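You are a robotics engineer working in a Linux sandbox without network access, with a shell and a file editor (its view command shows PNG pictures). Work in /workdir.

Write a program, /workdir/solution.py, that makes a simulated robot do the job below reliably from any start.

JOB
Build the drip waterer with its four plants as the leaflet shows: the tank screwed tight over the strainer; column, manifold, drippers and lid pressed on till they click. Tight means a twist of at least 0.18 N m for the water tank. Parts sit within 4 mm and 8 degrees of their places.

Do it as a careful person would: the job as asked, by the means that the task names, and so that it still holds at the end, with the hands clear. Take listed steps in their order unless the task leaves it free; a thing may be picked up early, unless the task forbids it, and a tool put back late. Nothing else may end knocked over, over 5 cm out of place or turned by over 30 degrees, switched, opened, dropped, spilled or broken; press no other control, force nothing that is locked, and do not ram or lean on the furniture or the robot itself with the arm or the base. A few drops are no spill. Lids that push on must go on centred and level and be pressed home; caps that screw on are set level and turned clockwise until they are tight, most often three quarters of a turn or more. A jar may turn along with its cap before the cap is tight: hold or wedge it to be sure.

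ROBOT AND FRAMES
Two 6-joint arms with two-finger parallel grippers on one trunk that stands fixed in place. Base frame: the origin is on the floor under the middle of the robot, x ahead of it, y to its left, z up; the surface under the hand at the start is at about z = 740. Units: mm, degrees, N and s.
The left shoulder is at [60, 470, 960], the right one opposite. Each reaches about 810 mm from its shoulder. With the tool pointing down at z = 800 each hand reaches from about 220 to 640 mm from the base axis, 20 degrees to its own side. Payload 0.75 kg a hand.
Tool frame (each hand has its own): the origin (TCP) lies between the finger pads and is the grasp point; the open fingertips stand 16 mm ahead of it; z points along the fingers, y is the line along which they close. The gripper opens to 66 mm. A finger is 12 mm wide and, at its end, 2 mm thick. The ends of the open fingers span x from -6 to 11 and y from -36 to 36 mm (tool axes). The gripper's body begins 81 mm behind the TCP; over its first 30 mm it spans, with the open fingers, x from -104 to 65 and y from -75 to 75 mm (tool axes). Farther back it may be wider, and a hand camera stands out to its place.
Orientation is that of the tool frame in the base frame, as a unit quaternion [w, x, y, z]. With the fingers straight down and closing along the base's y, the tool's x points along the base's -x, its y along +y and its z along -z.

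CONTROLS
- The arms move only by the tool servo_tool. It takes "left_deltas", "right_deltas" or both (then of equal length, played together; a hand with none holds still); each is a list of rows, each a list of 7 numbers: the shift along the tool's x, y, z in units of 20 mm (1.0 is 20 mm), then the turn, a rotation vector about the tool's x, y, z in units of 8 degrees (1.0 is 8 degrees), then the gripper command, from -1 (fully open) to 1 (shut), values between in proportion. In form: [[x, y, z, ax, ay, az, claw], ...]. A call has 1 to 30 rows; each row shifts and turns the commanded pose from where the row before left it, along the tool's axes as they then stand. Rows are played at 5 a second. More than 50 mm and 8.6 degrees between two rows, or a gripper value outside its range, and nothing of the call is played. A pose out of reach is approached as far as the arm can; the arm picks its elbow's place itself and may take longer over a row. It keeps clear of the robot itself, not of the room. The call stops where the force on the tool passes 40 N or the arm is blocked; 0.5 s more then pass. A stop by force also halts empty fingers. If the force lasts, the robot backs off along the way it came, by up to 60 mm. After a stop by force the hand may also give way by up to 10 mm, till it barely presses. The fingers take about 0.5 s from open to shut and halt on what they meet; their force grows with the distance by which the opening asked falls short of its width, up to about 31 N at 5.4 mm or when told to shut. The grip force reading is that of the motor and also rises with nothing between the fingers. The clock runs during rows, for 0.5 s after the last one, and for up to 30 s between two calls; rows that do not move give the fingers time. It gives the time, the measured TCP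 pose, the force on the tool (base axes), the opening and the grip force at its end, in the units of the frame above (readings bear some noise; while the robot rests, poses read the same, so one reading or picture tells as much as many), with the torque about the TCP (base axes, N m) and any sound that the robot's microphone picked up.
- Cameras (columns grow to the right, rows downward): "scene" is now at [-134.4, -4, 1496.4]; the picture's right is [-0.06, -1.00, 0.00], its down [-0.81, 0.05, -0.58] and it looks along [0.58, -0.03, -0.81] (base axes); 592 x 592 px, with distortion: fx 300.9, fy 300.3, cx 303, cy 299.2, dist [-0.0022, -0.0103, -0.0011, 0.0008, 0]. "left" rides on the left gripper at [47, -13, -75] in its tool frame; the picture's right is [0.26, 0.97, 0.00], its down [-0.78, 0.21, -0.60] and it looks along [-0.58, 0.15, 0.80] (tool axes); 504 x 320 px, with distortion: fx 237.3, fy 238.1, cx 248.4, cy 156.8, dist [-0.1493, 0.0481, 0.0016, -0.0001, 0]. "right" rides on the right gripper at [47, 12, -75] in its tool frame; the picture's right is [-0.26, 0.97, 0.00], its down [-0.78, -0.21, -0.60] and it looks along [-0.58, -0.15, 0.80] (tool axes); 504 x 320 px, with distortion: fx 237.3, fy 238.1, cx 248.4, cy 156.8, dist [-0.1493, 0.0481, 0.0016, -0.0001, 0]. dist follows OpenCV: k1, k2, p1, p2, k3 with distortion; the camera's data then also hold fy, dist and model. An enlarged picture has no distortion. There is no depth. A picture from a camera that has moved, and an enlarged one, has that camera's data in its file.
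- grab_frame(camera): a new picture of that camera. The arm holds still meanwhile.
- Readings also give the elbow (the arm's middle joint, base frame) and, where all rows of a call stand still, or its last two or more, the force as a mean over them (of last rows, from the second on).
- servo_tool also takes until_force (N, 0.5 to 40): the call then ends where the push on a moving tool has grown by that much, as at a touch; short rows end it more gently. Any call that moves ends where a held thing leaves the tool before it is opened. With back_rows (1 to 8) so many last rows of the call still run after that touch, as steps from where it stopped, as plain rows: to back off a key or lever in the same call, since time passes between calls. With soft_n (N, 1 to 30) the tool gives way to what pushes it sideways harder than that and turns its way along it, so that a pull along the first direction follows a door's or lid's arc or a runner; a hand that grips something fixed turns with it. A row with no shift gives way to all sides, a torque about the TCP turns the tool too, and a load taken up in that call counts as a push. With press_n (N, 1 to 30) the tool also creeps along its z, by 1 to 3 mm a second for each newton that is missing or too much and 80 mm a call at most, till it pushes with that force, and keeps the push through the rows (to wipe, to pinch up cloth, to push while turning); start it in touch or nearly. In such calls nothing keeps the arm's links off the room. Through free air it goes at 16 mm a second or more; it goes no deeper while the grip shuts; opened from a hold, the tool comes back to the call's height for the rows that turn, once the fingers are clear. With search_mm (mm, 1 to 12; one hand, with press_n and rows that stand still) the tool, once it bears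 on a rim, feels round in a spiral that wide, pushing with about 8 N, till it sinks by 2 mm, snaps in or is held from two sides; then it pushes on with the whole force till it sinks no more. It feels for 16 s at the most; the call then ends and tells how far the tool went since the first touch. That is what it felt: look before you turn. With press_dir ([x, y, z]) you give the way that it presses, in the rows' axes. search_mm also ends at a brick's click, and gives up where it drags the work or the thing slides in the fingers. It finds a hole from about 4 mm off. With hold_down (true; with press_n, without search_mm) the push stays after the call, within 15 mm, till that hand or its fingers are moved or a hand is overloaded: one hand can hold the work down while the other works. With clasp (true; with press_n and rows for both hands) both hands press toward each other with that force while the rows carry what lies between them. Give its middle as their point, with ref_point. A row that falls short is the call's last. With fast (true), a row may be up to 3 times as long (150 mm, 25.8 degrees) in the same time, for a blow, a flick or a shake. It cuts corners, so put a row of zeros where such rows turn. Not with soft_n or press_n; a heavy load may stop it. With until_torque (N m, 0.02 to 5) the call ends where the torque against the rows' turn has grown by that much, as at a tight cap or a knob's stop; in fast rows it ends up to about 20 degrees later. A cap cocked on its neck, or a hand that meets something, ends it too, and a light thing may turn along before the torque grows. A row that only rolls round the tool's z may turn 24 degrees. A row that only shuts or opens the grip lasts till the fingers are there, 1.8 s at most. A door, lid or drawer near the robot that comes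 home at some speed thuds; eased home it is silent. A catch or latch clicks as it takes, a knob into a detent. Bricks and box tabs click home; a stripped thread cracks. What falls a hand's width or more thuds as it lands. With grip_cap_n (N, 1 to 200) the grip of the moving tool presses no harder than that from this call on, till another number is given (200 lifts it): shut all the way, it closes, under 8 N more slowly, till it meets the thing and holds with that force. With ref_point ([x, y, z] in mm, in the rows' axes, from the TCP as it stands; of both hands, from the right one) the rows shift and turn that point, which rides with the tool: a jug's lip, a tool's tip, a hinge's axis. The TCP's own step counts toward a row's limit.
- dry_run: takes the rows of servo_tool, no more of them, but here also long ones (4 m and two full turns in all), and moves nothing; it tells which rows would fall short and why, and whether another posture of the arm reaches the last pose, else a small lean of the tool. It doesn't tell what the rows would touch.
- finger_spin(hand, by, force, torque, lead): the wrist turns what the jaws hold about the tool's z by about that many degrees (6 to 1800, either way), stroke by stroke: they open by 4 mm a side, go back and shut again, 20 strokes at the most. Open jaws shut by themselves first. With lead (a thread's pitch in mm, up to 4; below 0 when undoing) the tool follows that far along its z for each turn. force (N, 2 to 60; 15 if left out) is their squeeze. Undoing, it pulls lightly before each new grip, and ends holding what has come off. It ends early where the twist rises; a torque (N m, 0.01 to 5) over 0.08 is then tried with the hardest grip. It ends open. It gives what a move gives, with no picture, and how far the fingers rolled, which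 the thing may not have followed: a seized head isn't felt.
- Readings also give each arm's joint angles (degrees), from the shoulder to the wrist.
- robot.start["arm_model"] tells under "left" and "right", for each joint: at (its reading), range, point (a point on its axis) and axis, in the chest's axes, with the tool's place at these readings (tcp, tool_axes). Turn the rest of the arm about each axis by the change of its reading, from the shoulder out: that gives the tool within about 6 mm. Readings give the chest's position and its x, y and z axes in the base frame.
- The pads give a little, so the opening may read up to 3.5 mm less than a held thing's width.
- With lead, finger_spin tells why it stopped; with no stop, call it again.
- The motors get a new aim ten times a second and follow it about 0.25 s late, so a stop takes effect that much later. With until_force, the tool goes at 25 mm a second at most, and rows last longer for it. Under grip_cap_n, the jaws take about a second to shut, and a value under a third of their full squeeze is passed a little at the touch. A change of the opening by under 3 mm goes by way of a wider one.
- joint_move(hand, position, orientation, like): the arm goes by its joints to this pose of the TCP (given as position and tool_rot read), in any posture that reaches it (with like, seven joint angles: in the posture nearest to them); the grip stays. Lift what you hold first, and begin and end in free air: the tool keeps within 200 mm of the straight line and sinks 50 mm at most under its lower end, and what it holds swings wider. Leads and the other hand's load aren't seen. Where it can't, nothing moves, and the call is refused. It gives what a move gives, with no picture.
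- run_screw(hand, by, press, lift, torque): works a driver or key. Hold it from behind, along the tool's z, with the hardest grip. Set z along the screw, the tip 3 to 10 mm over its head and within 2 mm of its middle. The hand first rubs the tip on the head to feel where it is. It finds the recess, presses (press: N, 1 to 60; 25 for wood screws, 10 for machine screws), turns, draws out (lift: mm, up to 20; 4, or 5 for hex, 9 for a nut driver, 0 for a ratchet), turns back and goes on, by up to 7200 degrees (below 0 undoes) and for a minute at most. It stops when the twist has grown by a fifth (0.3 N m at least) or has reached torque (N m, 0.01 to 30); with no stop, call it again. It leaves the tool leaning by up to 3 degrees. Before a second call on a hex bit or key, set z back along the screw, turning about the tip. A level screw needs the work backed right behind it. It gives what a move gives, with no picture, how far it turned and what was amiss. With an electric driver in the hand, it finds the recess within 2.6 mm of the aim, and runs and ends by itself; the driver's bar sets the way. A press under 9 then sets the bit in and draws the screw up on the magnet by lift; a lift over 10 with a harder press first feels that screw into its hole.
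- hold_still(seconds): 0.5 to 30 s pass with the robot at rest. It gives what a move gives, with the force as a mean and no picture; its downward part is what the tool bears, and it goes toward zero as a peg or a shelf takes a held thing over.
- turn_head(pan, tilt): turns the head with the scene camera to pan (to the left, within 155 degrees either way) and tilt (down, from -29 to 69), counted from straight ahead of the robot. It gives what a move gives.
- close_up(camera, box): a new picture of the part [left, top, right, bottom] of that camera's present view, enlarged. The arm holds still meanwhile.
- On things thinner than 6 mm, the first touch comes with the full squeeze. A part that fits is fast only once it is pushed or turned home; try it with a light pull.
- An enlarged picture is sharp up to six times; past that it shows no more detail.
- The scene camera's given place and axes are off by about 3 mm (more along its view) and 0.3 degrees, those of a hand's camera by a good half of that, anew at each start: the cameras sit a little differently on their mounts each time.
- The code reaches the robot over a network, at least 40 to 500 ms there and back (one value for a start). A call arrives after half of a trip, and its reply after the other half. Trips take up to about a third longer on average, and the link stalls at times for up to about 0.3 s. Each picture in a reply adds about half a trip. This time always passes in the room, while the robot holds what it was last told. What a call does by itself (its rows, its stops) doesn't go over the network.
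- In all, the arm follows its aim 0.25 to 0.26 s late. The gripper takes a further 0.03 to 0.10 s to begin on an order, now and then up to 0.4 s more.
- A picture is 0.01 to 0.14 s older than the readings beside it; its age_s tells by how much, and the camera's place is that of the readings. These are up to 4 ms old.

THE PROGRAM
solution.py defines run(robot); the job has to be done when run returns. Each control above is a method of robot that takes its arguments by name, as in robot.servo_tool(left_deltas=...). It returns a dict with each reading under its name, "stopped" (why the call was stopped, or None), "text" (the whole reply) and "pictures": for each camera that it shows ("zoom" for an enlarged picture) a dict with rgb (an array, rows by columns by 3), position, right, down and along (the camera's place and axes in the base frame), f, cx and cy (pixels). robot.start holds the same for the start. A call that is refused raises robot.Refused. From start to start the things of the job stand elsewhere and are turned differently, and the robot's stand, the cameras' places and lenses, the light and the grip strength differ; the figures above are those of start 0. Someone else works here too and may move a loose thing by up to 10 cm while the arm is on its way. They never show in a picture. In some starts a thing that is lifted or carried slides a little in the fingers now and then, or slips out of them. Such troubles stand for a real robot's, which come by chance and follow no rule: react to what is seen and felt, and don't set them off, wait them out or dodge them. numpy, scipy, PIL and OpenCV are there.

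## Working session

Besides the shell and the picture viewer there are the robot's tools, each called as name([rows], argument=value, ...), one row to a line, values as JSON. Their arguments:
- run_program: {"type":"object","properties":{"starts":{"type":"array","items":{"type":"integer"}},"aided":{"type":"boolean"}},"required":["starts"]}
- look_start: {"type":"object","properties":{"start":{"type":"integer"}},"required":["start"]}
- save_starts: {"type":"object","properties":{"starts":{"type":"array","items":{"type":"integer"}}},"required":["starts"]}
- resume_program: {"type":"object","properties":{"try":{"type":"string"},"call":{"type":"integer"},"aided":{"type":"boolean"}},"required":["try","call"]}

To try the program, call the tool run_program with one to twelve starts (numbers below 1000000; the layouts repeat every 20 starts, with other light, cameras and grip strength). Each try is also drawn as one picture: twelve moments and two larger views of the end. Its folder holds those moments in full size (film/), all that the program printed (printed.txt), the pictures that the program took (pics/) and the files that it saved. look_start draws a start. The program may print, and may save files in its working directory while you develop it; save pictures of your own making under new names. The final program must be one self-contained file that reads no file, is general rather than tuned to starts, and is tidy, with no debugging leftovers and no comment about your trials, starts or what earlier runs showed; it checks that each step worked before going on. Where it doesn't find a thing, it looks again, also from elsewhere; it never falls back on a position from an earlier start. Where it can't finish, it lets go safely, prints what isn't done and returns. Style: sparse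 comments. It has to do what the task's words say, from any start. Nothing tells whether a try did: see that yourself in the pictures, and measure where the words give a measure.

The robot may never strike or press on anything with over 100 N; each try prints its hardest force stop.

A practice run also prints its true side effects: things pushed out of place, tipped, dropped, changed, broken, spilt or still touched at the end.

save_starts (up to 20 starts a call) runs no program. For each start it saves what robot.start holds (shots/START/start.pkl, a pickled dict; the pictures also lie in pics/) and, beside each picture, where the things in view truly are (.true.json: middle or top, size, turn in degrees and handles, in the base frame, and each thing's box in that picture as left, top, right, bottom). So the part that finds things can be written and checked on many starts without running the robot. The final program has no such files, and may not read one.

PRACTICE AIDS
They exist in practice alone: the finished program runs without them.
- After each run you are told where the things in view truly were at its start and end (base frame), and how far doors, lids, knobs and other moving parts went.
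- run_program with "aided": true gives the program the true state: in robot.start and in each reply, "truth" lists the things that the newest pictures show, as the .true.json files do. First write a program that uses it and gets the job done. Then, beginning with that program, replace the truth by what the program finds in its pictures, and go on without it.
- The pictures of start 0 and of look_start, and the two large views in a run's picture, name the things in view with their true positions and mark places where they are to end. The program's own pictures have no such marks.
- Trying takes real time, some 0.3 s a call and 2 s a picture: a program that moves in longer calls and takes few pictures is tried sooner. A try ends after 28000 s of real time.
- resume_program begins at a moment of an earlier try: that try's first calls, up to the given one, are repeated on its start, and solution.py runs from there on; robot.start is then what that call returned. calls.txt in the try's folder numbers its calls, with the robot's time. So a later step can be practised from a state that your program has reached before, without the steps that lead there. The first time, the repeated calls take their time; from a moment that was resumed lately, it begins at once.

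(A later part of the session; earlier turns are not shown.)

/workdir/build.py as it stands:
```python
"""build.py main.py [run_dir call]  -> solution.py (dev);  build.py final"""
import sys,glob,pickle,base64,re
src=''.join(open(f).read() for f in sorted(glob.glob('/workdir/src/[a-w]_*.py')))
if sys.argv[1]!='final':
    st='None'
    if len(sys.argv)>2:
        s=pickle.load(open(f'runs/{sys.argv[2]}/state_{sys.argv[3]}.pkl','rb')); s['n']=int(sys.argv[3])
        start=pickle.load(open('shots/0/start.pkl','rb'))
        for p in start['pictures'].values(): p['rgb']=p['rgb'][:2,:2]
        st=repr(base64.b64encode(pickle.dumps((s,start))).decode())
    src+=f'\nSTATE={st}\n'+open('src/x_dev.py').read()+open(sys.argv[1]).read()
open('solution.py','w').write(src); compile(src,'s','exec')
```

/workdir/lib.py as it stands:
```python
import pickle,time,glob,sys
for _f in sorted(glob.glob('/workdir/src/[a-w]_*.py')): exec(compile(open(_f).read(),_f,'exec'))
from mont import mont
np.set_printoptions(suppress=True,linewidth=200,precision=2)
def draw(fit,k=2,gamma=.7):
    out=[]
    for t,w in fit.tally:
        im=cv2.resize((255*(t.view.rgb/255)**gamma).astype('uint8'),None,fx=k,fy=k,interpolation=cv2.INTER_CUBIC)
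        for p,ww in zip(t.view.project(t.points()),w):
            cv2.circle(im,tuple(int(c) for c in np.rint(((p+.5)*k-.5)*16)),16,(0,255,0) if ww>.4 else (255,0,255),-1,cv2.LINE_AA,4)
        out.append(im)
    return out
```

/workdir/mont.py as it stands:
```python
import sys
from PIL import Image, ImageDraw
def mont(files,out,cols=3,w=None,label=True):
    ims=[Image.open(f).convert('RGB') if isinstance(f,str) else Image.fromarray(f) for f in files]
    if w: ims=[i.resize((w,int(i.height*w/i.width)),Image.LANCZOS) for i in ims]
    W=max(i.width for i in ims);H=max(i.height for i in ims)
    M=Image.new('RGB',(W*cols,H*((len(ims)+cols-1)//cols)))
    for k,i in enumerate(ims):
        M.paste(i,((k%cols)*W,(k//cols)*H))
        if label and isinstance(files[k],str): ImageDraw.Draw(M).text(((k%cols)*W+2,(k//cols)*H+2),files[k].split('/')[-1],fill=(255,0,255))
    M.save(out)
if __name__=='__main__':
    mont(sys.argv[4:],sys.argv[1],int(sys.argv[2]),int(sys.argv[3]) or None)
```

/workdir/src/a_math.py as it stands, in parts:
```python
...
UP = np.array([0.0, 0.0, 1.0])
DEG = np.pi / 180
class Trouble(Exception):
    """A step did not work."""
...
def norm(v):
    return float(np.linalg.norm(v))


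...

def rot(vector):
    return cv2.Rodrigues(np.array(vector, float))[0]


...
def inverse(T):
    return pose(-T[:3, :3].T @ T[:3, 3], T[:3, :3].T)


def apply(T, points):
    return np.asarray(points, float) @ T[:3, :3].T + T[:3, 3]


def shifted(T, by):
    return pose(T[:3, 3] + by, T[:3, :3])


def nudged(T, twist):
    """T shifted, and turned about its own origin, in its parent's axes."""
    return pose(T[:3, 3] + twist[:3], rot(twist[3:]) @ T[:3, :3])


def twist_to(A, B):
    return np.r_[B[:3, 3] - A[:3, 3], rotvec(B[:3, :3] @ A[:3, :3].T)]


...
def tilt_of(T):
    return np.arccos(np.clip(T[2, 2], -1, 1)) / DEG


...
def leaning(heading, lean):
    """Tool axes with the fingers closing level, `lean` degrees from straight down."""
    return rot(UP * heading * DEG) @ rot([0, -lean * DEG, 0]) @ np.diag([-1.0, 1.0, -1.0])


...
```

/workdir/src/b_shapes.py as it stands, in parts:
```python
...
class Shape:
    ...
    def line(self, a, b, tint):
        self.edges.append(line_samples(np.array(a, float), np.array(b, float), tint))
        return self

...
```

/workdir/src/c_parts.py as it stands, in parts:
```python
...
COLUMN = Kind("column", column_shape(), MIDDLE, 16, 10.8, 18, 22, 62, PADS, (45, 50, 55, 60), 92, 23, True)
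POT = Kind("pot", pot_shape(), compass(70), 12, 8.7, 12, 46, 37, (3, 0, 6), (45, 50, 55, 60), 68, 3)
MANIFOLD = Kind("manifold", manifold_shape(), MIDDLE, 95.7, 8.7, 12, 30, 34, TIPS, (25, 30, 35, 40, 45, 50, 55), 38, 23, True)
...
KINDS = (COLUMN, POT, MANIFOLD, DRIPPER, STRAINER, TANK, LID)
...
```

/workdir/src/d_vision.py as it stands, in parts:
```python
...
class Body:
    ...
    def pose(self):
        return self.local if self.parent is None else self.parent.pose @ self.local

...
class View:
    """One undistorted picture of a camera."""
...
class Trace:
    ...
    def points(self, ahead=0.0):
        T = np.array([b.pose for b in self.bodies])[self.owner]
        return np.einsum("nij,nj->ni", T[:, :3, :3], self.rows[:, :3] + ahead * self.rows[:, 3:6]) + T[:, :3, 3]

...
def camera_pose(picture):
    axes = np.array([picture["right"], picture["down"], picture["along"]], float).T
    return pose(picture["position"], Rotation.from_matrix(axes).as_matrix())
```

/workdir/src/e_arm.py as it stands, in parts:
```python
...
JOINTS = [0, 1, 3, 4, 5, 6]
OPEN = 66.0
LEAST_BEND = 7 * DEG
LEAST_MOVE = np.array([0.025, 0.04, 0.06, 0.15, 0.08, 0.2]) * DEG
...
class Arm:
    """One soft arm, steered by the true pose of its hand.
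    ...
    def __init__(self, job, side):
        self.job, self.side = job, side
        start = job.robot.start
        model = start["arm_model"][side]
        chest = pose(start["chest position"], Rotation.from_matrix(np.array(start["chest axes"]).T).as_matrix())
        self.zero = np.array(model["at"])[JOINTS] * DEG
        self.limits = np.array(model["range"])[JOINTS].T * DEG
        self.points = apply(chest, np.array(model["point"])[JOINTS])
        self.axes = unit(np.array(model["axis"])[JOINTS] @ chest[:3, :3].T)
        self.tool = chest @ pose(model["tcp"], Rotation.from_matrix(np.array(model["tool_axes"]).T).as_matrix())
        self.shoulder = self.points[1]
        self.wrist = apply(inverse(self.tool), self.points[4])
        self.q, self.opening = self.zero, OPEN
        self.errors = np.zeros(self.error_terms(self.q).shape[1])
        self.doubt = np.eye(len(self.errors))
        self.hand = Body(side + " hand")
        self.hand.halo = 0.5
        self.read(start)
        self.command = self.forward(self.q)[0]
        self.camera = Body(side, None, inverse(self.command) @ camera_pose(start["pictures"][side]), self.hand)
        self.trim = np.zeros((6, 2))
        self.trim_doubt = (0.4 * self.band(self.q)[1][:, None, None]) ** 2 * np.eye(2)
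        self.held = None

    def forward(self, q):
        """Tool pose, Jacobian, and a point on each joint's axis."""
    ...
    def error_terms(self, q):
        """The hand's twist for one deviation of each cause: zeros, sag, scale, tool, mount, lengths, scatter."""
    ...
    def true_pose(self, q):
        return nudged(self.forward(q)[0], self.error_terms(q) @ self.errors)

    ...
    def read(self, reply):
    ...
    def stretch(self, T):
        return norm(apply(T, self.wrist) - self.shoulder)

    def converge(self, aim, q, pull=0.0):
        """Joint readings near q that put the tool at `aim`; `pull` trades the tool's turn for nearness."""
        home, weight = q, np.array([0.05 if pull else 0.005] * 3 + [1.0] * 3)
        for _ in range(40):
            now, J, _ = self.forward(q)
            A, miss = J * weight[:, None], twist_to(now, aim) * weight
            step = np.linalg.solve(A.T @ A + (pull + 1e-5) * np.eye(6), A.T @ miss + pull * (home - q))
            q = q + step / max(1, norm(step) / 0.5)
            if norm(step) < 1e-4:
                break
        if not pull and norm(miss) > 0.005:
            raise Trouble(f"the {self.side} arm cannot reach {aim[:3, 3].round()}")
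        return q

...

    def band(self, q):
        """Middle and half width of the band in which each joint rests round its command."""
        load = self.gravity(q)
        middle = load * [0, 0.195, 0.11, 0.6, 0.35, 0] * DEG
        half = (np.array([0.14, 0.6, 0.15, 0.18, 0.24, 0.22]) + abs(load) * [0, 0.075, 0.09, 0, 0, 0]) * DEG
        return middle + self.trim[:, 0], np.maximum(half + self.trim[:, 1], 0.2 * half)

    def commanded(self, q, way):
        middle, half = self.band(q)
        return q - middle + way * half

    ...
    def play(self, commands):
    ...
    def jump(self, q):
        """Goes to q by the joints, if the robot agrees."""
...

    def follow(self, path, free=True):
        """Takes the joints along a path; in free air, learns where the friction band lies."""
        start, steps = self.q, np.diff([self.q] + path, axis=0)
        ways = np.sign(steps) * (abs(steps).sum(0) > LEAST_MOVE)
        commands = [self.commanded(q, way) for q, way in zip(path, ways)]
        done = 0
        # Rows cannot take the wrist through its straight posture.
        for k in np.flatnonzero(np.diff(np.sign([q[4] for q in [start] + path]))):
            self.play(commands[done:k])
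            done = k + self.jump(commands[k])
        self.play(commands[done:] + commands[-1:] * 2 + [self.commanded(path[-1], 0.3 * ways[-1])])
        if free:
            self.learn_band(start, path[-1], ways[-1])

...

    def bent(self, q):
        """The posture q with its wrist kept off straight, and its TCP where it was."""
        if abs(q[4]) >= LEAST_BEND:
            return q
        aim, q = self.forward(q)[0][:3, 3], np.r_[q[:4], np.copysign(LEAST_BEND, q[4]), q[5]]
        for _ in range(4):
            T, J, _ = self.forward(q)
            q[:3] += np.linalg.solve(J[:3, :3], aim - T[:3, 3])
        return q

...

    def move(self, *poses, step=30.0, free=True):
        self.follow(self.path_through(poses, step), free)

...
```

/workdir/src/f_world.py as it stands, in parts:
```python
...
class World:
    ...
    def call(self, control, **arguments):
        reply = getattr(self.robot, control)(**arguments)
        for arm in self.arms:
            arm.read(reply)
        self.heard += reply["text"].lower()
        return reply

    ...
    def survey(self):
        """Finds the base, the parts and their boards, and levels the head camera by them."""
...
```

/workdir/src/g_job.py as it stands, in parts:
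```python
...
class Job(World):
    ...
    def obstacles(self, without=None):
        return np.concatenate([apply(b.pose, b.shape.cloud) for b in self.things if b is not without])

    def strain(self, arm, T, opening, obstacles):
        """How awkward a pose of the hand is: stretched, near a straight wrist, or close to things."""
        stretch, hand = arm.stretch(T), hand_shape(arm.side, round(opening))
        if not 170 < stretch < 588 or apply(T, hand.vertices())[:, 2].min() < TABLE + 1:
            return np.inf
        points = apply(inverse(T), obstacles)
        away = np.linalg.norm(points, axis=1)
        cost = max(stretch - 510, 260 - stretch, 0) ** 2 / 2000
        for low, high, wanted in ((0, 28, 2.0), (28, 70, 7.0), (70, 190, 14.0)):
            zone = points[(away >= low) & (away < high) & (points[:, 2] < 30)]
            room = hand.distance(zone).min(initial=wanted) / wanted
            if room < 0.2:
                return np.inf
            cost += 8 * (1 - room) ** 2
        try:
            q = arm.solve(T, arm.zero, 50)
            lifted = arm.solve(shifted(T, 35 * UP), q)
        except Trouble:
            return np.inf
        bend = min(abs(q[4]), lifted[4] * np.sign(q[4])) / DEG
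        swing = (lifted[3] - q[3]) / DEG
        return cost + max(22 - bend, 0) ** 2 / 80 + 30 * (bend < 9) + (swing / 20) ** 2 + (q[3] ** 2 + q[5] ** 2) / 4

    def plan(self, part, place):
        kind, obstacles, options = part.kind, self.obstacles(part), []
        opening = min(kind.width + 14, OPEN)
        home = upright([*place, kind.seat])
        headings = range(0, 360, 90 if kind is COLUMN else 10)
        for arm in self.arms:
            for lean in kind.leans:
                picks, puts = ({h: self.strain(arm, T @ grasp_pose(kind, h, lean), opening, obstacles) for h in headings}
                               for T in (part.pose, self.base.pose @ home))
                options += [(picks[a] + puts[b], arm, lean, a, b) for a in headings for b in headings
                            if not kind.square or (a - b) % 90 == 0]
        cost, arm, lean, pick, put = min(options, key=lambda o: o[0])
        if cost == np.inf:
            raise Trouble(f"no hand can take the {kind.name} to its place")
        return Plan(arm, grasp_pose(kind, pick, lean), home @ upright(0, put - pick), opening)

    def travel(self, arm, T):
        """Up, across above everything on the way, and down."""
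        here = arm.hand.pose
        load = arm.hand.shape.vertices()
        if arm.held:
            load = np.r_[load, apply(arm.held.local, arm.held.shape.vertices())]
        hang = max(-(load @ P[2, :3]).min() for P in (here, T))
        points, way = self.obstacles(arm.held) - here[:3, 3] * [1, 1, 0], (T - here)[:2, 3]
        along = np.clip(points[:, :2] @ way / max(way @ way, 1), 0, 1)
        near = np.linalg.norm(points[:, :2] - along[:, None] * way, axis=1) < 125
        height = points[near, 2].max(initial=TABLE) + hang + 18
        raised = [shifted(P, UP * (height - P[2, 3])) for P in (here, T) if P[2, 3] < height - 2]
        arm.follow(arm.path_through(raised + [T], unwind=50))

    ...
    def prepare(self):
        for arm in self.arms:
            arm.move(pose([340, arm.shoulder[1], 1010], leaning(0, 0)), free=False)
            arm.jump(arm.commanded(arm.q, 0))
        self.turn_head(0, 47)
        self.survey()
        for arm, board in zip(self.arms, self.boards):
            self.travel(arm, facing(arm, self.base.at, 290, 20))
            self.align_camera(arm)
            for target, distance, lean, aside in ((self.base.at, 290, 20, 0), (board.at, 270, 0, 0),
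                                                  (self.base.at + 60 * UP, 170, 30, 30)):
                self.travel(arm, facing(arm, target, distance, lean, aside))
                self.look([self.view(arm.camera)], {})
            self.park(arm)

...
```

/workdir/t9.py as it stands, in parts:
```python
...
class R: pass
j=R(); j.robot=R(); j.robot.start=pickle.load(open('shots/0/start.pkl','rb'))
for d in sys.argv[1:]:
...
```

View /workdir/runs/013_start0/film.png

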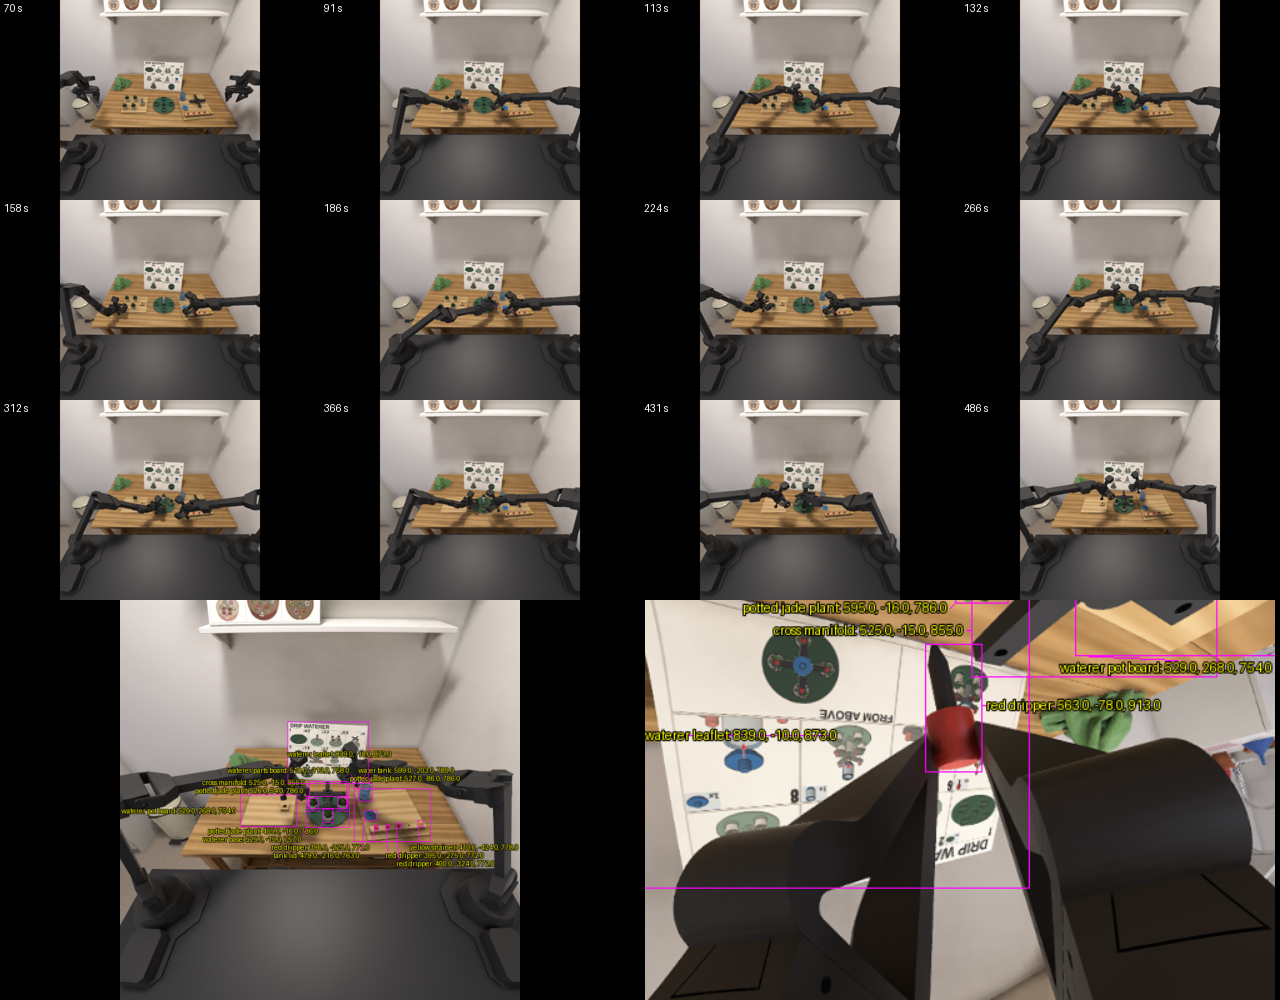

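```bash
cd /workdir && cp -r src src_jump && python - <<'E'
import re,pickle
print(pickle.load(open('shots/0/start.pkl','rb'))['arm_model']['left']['range'])
s=open('src/e_arm.py').read()
a=s.index('    def converge('); b=s.index('    def band(')
s=s[:a]+'''    def posture(self, T):
        """The readings for a tool pose, with the elbow up and the wrist bent forward."""
        upper, fore = self.points[2] - self.shoulder, self.points[4] - self.points[2]
        a, b = norm(upper), norm(fore)

        def angles(v):
            c = min(norm(v), a + b - 0.1)
            rise = np.arctan2(v[2], norm(v[:2])) + np.arccos((a * a + c * c - b * b) / (2 * a * c))
            elbow = np.arccos((c * c - a * a - b * b) / (2 * a * b))
            return np.array([np.arctan2(v[1], v[0]) * self.axes[0, 2], -rise, elbow])

        q = self.zero[:3] + angles(apply(T, self.wrist) - self.shoulder) - angles(upper + fore)
        straight, J, _ = self.forward(np.r_[q, 0, 0, 0])
        roll, pitch, spin = J[3:, 3:].T
        frame = np.c_[roll, pitch, np.cross(roll, pitch)]
        M = frame.T @ T[:3, :3] @ straight[:3, :3].T @ frame
        return np.r_[q, np.arctan2(M[1, 0], -M[2, 0]), np.arccos(np.clip(M[0, 0], -1, 1)),
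                     np.arctan2(M[0, 1], M[0, 2]) * (roll @ spin)]

    def solve(self, T):
        """The joint readings at which the hand truly is at T."""
        q, weight = self.posture(T), np.array([0.005] * 3 + [1.0] * 3)
        for _ in range(3):
            aim = nudged(T, -self.error_terms(q) @ self.errors)
            q = self.posture(aim)
        for _ in range(3):
            now, J, _ = self.forward(q)
            miss = twist_to(now, aim) * weight
            q = q + damped(J * weight[:, None], miss, 0.01)
        if norm(miss) > 0.005:
            raise Trouble(f"the {self.side} arm cannot reach {T[:3, 3].round()}")
        return q

'''+s[b:]
a=s.index('        done = 0\n'); b=s.index('        if free:\n')
s=s[:a]+'        self.play(commands + commands[-1:] * 2 + [self.commanded(path[-1], 0.3 * ways[-1])])\n'+s[b:]
a=s.index('    def bent('); b=s.index('    def move(')
s=s[:a]+'''    def line(self, start, goal, step):
        """Postures that take the TCP straight to the goal and the wrist round its singular posture."""
        s = np.linspace(0, 1, 400)
        change = goal - start
        squeeze = min(1, 170 * DEG / max(abs(change[3]), 1e-6))
        wrist = (1 - s) * start[4] + s * goal[4] * np.exp(1j * squeeze * change[3])
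        dense = start + np.outer(s, change) + np.outer(np.angle(wrist) / squeeze - s * change[3], [0, 0, 0, 1, 0, -1])
        dense[:, 4] = np.maximum(abs(wrist), LEAST_BEND)
        dense = dense.clip(*self.limits)
        here = self.forward(start)[0]
        twist = twist_to(here, self.forward(goal)[0])
        steady = max(norm(twist[:3]) / step, norm(twist[3:]) / DEG / 6.5, 0.1) / len(s)
        rows = np.r_[0, np.maximum((abs(np.diff(dense, axis=0)) / JOINT_STEP).max(1), steady).cumsum()]
        t = np.linspace(0, 1, int(1.3 * rows[-1]) + 2)[1:]
        path = []
        for share in np.interp((0.4 * t + 0.6 * t * t * (3 - 2 * t)) * rows[-1], rows, s):
            q = np.array([np.interp(share, s, joint) for joint in dense.T])
            for _ in range(5):
                T, J, _ = self.forward(q)
                q[:3] += damped(J[:3, :3], here[:3, 3] + share * twist[:3] - T[:3, 3], 25)
            path.append(q)
        return path

    def path_through(self, poses, step=30.0):
        path = [self.q]
        for T in poses:
            path += self.line(path[-1], self.solve(T), step)
        return path[1:]

'''+s[b:]
s=s.replace('LEAST_BEND = 7 * DEG','LEAST_BEND = 10 * DEG\nJOINT_STEP = np.array([8, 8, 9, 12, 9, 12]) * DEG')
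s=s.replace('self.limits = np.array(model["range"])[JOINTS].T * DEG','self.limits = (np.array(model["range"])[JOINTS] + [8, -8]).T * DEG')
a=s.index('                self.command = self.forward(self.q)[0]\n                self.jump'); b=s.index('    def follow(')
s=s[:a]+'''                self.resync()
                raise Trouble(f"the {self.side} arm was stopped on its way")

    def resync(self):
        """Rows are relative to the last command, so give the robot one that is known."""
        q = self.commanded(self.q, 0)
        self.command = T = self.forward(q)[0]
        try:
            self.job.call("joint_move", hand=self.side, position=T[:3, 3].tolist(),
                          orientation=np.roll(Rotation.from_matrix(T[:3, :3]).as_quat(), 1).tolist(),
                          like=np.insert(q / DEG, 2, 0).tolist())
        except self.job.robot.Refused:
            self.command = self.forward(self.q)[0]

'''+s[b:]
open('src/e_arm.py','w').write(s)

s=open('src/a_math.py').read()
s=s.replace('def rot(vector):','''def damped(matrix, target, damping):
    return np.linalg.solve(matrix.T @ matrix + damping ** 2 * np.eye(matrix.shape[1]), matrix.T @ target)


def rot(vector):''')
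open('src/a_math.py','w').write(s)

s=open('src/g_job.py').read()
a=s.index('            q = arm.solve(T, arm.zero, 50)'); b=s.index('    def plan(')
s=s[:a]+'''            q = np.array([arm.solve(shifted(T, UP * z)) for z in (0, 35)]) / DEG
        except Trouble:
            return np.inf
        bend, swing = q[:, 4].min(), np.ptp(q[:, 3])
        spare = np.minimum(q - arm.limits[0] / DEG, arm.limits[1] / DEG - q).min()
        if bend < 12 or spare < 4:
            return np.inf
        return cost + (max(24 - bend, 0) ** 2 + max(24 - spare, 0) ** 2) / 80 + (swing / 20) ** 2 + (q[0, 4] / 70) ** 2

'''+s[b:]
s=s.replace('''        hang = max(-(load @ P[2, :3]).min() for P in (here, T))
''','''        hang = max(-(load @ arm.true_pose(q)[2, :3]).min() for q in [arm.q] + arm.path_through([T]))
''')
s=s.replace('arm.follow(arm.path_through(raised + [T], unwind=50))','arm.move(*raised, T)')
s=s.replace('arm.jump(arm.commanded(arm.q, 0))','arm.resync()')
open('src/g_job.py','w').write(s)
E
cat t6.py
```

```text
[[-175.0, 175.0], [-104.0, 70.0], [0.0, 0.0], [2.0, 178.0], [-175.0, 175.0], [-105.0, 126.0], [-175.0, 175.0]]
# offline test of survey + planner with run 006 pictures
from lib import *
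log,pics=pickle.load(open('runs/006_start8/log.pkl','rb'))
class Rb: pass
r=Rb(); r.start=pickle.load(open('shots/8/start.pkl','rb'))
j=Job(r); j.head.local=camera_pose(pics[1]['pic']); j.overview=lambda:[View(j.head,p['pic']) for p in pics[1:4]]
for a in j.arms: a.q=a.solve(pose([340,a.shoulder[1],1010],leaning(0,0)),a.q); a.hand.local=a.true_pose(a.q)
t=time.time(); j.survey(); print(time.time()-t)
for b in j.things: print(b.name,b.at.round(1),round(yaw_of(b.pose),1),end='; ')
print([(t['name'][-8:],t['centre'][:2],t['yaw']) for t in log[0]['r']['truth']])
for kind in KINDS:
  for place in sorted(kind.places,key=lambda p:-norm(apply(j.base.pose,[*p,0])-j.arms[kind is not POT].shoulder)):
    part=min([p for p in j.parts if p.kind is kind and p.place is None],key=lambda p:norm(p.at-j.arms[kind is not POT].shoulder))
    t=time.time(); p=j.plan(part,place); o=[]
    for T in (part.pose @ p.grasp, j.base.pose @ p.seat @ p.grasp):
        o.append(f'{T[:3,3].round()} head {np.arctan2(T[1,2],T[0,2])/DEG:.0f} lean {np.arccos(-T[2,2])/DEG:.0f} str {p.arm.stretch(T):.0f} cost {j.strain(p.arm,T,p.opening,j.obstacles(part)):.1f} {(p.arm.solve(T,p.arm.zero,3)[3:]/DEG).round()}')
    print(kind.name,p.arm.side,*o,round(time.time()-t,1))
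    part.parent,part.local,part.place=j.base,p.seat,place
```

```bash
cd /workdir && cat > t6.py <<'E'
# offline test of survey + planner with run 006 pictures
from lib import *
log,pics=pickle.load(open(f'runs/006_start{sys.argv[1]}/log.pkl','rb'))
class Rb: pass
r=Rb(); r.start=pickle.load(open(f'shots/{sys.argv[1]}/start.pkl','rb'))
j=Job(r); j.head.local=camera_pose(pics[1]['pic']); j.overview=lambda:[View(j.head,p['pic']) for p in pics[1:4]]
def put(a,q): a.q=q; a.hand.local=a.true_pose(a.q)
for a in j.arms: put(a,a.solve(pose([340,a.shoulder[1],1010],leaning(0,0))))
t=time.time(); j.survey()
PATH=[]
def follow(a,path,free=True): PATH[:]=path; put(a,path[-1])
Arm.follow=follow
for kind in KINDS:
  for place in sorted(kind.places,key=lambda p:-norm(apply(j.base.pose,[*p,0])-j.arms[kind is not POT].shoulder)):
    part=min([p for p in j.parts if p.kind is kind and p.place is None],key=lambda p:norm(p.at-j.arms[kind is not POT].shoulder))
    t=time.time(); p=j.plan(part,place); o=[]
    for T in (part.pose @ p.grasp, j.base.pose @ p.seat @ p.grasp):
        j.travel(p.arm,shifted(T,30*UP)); tilt=max(tilt_of(p.arm.true_pose(q)@inverse(p.grasp)) for q in PATH)
        o.append(f'h {np.arctan2(T[1,2],T[0,2])/DEG:.0f} l {np.arccos(-T[2,2])/DEG:.0f} s {p.arm.stretch(T):.0f} c {j.strain(p.arm,T,p.opening,j.obstacles(part)):.1f} {(p.arm.solve(T)[3:]/DEG).round()} n {len(PATH)} e {norm(twist_to(p.arm.hand.pose,shifted(T,30*UP))):.2f} |')
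    print(kind.name,p.arm.side,*o,'tilt',round(tilt),round(time.time()-t,1))
    part.parent,part.local,part.place=j.base,p.seat,place
E
python t6.py 0; python t6.py 8 | cut -c1-170 | head -8
```

```text
Traceback (most recent call last):
  File "/workdir/t6.py", line 16, in <module>
    t=time.time(); p=j.plan(part,place); o=[]
                     ~~~~~~^^^^^^^^^^^^
  File "/workdir/src/g_job.py", line 67, in plan
    raise Trouble(f"no hand can take the {kind.name} to its place")
lib.Trouble: no hand can take the column to its place
Traceback (most recent call last):
  File "/workdir/t6.py", line 16, in <module>
    t=time.time(); p=j.plan(part,place); o=[]
                     ~~~~~~^^^^^^^^^^^^
  File "/workdir/src/g_job.py", line 67, in plan
    raise Trouble(f"no hand can take the {kind.name} to its place")
lib.Trouble: no hand can take the column to its place
```

```bash
cd /workdir && cat > /tmp/t.py <<'E'
import sys; sys.path.insert(0,'/workdir')
from lib import *
class Rb: pass
r=Rb(); r.start=pickle.load(open(f'shots/0/start.pkl','rb'))
j=Job(r); a=j.arms[0]
for at in ([531,192,813],[476,192,813],[525,-15,818]):
  for h in (0,-90,90):
    for l in (35,45,55,60):
        T=pose(at,leaning(h,l))
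        try: print(at,h,l,round(a.stretch(T)),(a.solve(T)/DEG).round())
        except Trouble as e: pass
E
python /tmp/t.py
```

```text
[531, 192, 813] 0 35 452 [ 38.  35.  95. -46.  29.  75.]
[531, 192, 813] 0 45 431 [ 40.  35. 100. -77.  28. 106.]
[531, 192, 813] 0 55 416 [  42.   37.  105. -102.   34.  132.]
[531, 192, 813] 0 60 410 [  43.   39.  106. -111.   39.  141.]
[531, 192, 813] -90 35 499 [ 19.  43.  80.  43.  53. -96.]
[531, 192, 813] -90 45 490 [  16.   44.   83.   57.   54. -109.]
[531, 192, 813] -90 55 486 [  14.   46.   85.   69.   59. -121.]
[531, 192, 813] -90 60 485 [  13.   48.   85.   74.   61. -125.]
[476, 192, 813] 0 35 410 [ 43.  30. 106. -55.  28.  89.]
[476, 192, 813] 0 45 391 [ 45.  30. 111. -84.  30. 118.]
[476, 192, 813] 0 55 377 [  48.   33.  114. -104.   39.  140.]
[476, 192, 813] 0 60 372 [  49.   35.  115. -111.   44.  147.]
[476, 192, 813] -90 35 447 [  21.   35.   96.   48.   46. -102.]
[476, 192, 813] -90 45 438 [  18.   36.   99.   63.   49. -117.]
[476, 192, 813] -90 55 433 [  15.   39.  100.   75.   55. -130.]
[476, 192, 813] -90 60 432 [  14.   41.  100.   80.   58. -135.]
[476, 192, 813] 90 35 572 [ 43.  58.  50. -25.  97. 136.]
[476, 192, 813] 90 45 591 [ 45.  67.  37. -32. 109. 134.]
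[525, -15, 818] 0 35 599 [ 54.  68.  29. -31.  64.  63.]
[525, -15, 818] 0 45 583 [ 56.  63.  43. -46.  55.  77.]
[525, -15, 818] 0 55 572 [ 58.  62.  50. -62.  52.  92.]
[525, -15, 818] 0 60 568 [ 59.  63.  52. -70.  52.  99.]
[525, -15, 818] -90 35 595 [ 39.  66.  33.  31.  61. -62.]
[525, -15, 818] -90 45 578 [ 36.  62.  46.  46.  52. -76.]
[525, -15, 818] -90 55 566 [ 35.  61.  53.  63.  49. -93.]
[525, -15, 818] -90 60 562 [  34.   61.   55.   72.   49. -101.]
```

```bash
cd /workdir && python - <<'E'
s=open('src/e_arm.py').read()
s=s.replace('self.limits = (np.array(model["range"])[JOINTS] + [8, -8]).T * DEG','self.limits = 0.98 * np.array(model["range"])[JOINTS].T * DEG')
open('src/e_arm.py','w').write(s)
s=open('src/g_job.py').read()
s=s.replace('''        spare = np.minimum(q - arm.limits[0] / DEG, arm.limits[1] / DEG - q).min()
        if bend < 12 or spare < 4:
            return np.inf
        return cost + (max(24 - bend, 0) ** 2 + max(24 - spare, 0) ** 2) / 80 + (swing / 20) ** 2 + (q[0, 4] / 70) ** 2
''','''        spare = np.minimum(q - arm.limits[0] / DEG, arm.limits[1] / DEG - q).min(0)
        roll = spare[[3, 5]].min()
        if bend < 12 or roll < 8 or spare.min() < 0:
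            return np.inf
        return cost + (max(24 - bend, 0) ** 2 + max(28 - roll, 0) ** 2) / 80 + (swing / 20) ** 2 + (q[0, 4] / 70) ** 2
''')
open('src/g_job.py','w').write(s)
E
python t6.py 0; python t6.py 8 | cut -c1-170 | head -8
```

```text
column left h 2 l 60 s 412 c 0.4 [-108.   40.  140.] n 19 e 0.00 | h -90 l 60 s 561 c 1.8 [  72.   49. -101.] n 33 e 0.00 | tilt 14 0.5
column left h -3 l 55 s 382 c 0.4 [-109.   35.  140.] n 19 e 0.00 | h -90 l 55 s 563 c 1.9 [ 64.  49. -93.] n 31 e 0.00 | tilt 11 0.6Traceback (most recent call last):
  File "/workdir/t6.py", line 16, in <module>
    t=time.time(); p=j.plan(part,place); o=[]
                     ~~~~~~^^^^^^^^^^^^
  File "/workdir/src/g_job.py", line 68, in plan
    raise Trouble(f"no hand can take the {kind.name} to its place")
lib.Trouble: no hand can take the pot to its place
Traceback (most recent call last):
  File "/workdir/t6.py", line 16, in <module>
    t=time.time(); p=j.plan(part,place); o=[]
                     ~~~~~~^^^^^^^^^^^^
  File "/workdir/src/g_job.py", line 68, in plan
    raise Trouble(f"no hand can take the {kind.name} to its place")
lib.Trouble: no hand can take the pot to its place
```

```bash
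cd /workdir && python - <<'E'
s=open('src/e_arm.py').read()
s=s.replace('self.limits = 0.98 * np.array(model["range"])[JOINTS].T * DEG','self.limits = 0.99 * np.array(model["range"])[JOINTS].T * DEG')
open('src/e_arm.py','w').write(s)
s=open('src/c_parts.py').read()
s=s.replace('46, 37, (3, 0, 6)','46, 37, (4, 0, 9)')
open('src/c_parts.py','w').write(s)
E
python t6.py 0; python t6.py 8 | cut -c1-170 | head -8
```

```text
column left h 2 l 60 s 412 c 0.4 [-108.   40.  140.] n 19 e 0.00 | h -90 l 60 s 561 c 1.8 [  72.   49. -101.] n 33 e 0.00 | tilt 14 0.6
pot left h -80 l 60 s 398 c 0.8 [  75.   64. -145.] n 21 e 0.00 | h -20 l 60 s 580 c 3.9 [-70.  35.  88.] n 31 e 0.00 | tilt 22 1.7
pot left h -80 l 60 s 396 c 0.7 [  85.   58. -144.] n 30 e 0.00 | h -70 l 60 s 574 c 2.7 [ 73.  32. -90.] n 20 e 0.00 | tilt 5 1.4
pot left h -50 l 45 s 428 c 0.3 [  78.   33. -114.] n 22 e 0.00 | h -80 l 45 s 505 c 0.3 [ 61.  29. -86.] n 23 e 0.00 | tilt 3 1.9
pot left h 10 l 45 s 441 c 0.3 [-78.  28. 108.] n 25 e 0.00 | h -70 l 45 s 501 c 0.3 [ 62.  28. -86.] n 24 e 0.00 | tilt 6 1.6
manifold right h -24 l 45 s 411 c 0.4 [-80.  33. 119.] n 16 e 0.00 | h 60 l 45 s 518 c 0.2 [ 34.  26. -45.] n 21 e 0.00 | tilt 6 3.2
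dripper right h 100 l 50 s 381 c 0.9 [  52.   66. -146.] n 21 e 0.00 | h 30 l 50 s 551 c 1.0 [-26.  24.  33.] n 24 e 0.00 | tilt 19 3.3
dripper right h 80 l 50 s 317 c 1.0 [  78.   51. -148.] n 23 e 0.00 | h 60 l 50 s 551 c 1.0 [ 29.  24. -36.] n 23 e 0.00 | tilt 8 3.9
dripper right h 90 l 35 s 346 c 0.4 [  58.   41. -124.] n 21 e 0.00 | h 60 l 35 s 506 c 0.3 [ 24.  36. -41.] n 14 e 0.00 | tilt 3 3.3
dripper right h 100 l 40 s 373 c 0.5 [  59.   48. -128.] n 13 e 0.00 | h 30 l 40 s 488 c 0.2 [-33.  29.  48.] n 22 e 0.00 | tilt 10 4.3
strainer right h 50 l 40 s 274 c 0.6 [  86.   34. -140.] n 23 e 0.00 | h 40 l 40 s 529 c 1.1 [-7. 31. 10.] n 23 e 0.00 | tilt 7 3.9
tank right h 50 l 40 s 489 c 0.2 [ 49.  25. -70.] n 14 e 0.00 | h 40 l 40 s 535 c 0.6 [-6. 34.  9.] n 14 e 0.00 | tilt 2 1.0
lid right h 80 l 50 s 409 c 0.5 [  81.   45. -133.] n 22 e 0.00 | h 40 l 50 s 513 c 1.0 [-11.  23.  14.] n 20 e 0.00 | tilt 5 3.2
column left h -3 l 60 s 376 c 0.5 [-117.   41.  148.] n 20 e 0.00 | h -90 l 60 s 559 c 1.7 [  72.   49. -101.] n 35 e 0.00 | tilt 16 0.6
pot left h -80 l 60 s 379 c 1.0 [  75.   64. -148.] n 22 e 0.00 | h -20 l 60 s 578 c 3.8 [-71.  35.  89.] n 31 e 0.00 | tilt 23 1.9
pot left h 30 l 60 s 377 c 0.8 [-83.  59. 148.] n 22 e 0.00 | h -70 l 60 s 572 c 2.6 [ 74.  32. -91.] n 32 e 0.00 | tilt 18 1.6
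pot left h -50 l 45 s 407 c 0.4 [  82.   32. -120.] n 22 e 0.00 | h -80 l 45 s 503 c 0.3 [ 61.  29. -86.] n 23 e 0.00 | tilt 3 2.0
pot left h -60 l 45 s 429 c 0.3 [  77.   34. -114.] n 19 e 0.00 | h -70 l 45 s 499 c 0.3 [ 62.  28. -87.] n 16 e 0.00 | tilt 1 1.7
manifold right h -34 l 45 s 415 c 0.4 [-74.  39. 120.] n 15 e 0.00 | h 60 l 45 s 516 c 0.2 [ 34.  26. -45.] n 22 e 0.00 | tilt 8 3.4
dripper right h 90 l 50 s 347 c 0.9 [  61.   60. -147.] n 21 e 0.00 | h 30 l 50 s 550 c 1.0 [-27.  23.  34.] n 24 e 0.00 | tilt 17 3.0
dripper right h -30 l 50 s 308 c 0.9 [-82.  49. 149.] n 21 e 0.00 | h 60 l 50 s 550 c 1.0 [ 29.  24. -36.] n 25 e 0.00 | tilt 12 3.8
```

```bash
cd /workdir && python build.py m2.py 013_start0 247
```

```text
(no output)
```

resume_program(try="013_start0", call=247)

```text
start 0: the program ran to its end; ended at 777 s after 179 calls; force stops 0; side effects: none; picture: runs/014_start0/film.png
truly, at the start (base frame, mm): potted jade plant middle [479.0, 347.0, 783.0], turned -89.0 degrees; potted jade plant middle [480.0, 267.0, 783.0], turned -89.0 degrees; potted jade plant middle [579.0, 348.0, 783.0], turned -89.0 degrees; potted jade plant middle [580.0, 268.0, 783.0], turned -89.0 degrees; yellow strainer middle [411.0, -424.0, 778.0], turned -84.0 degrees; square column middle [531.0, 192.0, 797.0], turned -89.0 degrees; cross manifold middle [558.0, -348.0, 768.0], turned -84.0 degrees; red dripper middle [390.0, -225.0, 772.0], turned -84.0 degrees; red dripper middle [395.0, -275.0, 772.0], turned -84.0 degrees; red dripper middle [400.0, -324.0, 772.0], turned -84.0 degrees; red dripper middle [405.0, -374.0, 772.0], turned -84.0 degrees; water tank middle [599.0, -203.0, 789.0], turned -84.0 degrees; tank lid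 middle [479.0, -216.0, 763.0], turned -84.0 degrees; waterer parts board middle [510.0, -313.0, 758.0], turned -84.0 degrees; waterer base middle [525.0, -15.0, 757.0], turned -90.0 degrees; waterer pot board middle [530.0, 267.0, 754.0], turned -89.0 degrees
truly, at the end (base frame, mm): potted jade plant middle [527.0, -86.0, 786.0], turned -93.0 degrees; potted jade plant middle [596.0, -17.0, 786.0], turned -127.0 degrees; potted jade plant middle [456.0, -17.0, 786.0], turned -129.0 degrees; potted jade plant middle [527.0, 55.0, 786.0], turned -110.0 degrees; yellow strainer middle [525.0, -15.0, 875.0], turned -94.0 degrees; square column middle [525.0, -15.0, 802.0], turned 179.0 degrees; cross manifold middle [525.0, -15.0, 855.0], turned -91.0 degrees; red dripper middle [455.0, -14.0, 858.0], turned -149.0 degrees; red dripper middle [524.0, -85.0, 858.0], turned -111.0 degrees; red dripper middle [526.0, 55.0, 858.0], turned -4.0 degrees; red dripper middle [595.0, -16.0, 858.0], turned -157.0 degrees; water tank middle [600.0, -203.0, 789.0], turned -84.0 degrees; tank lid middle [480.0, -216.0, 763.0], turned -84.0 degrees; waterer base middle [525.0, -15.0, 757.0], turned -90.0 degrees; waterer pot board middle [529.0, 268.0, 754.0], turned -90.0 degrees; waterer leaflet middle [839.0, -10.0, 873.0], turned -96.0 degrees
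```

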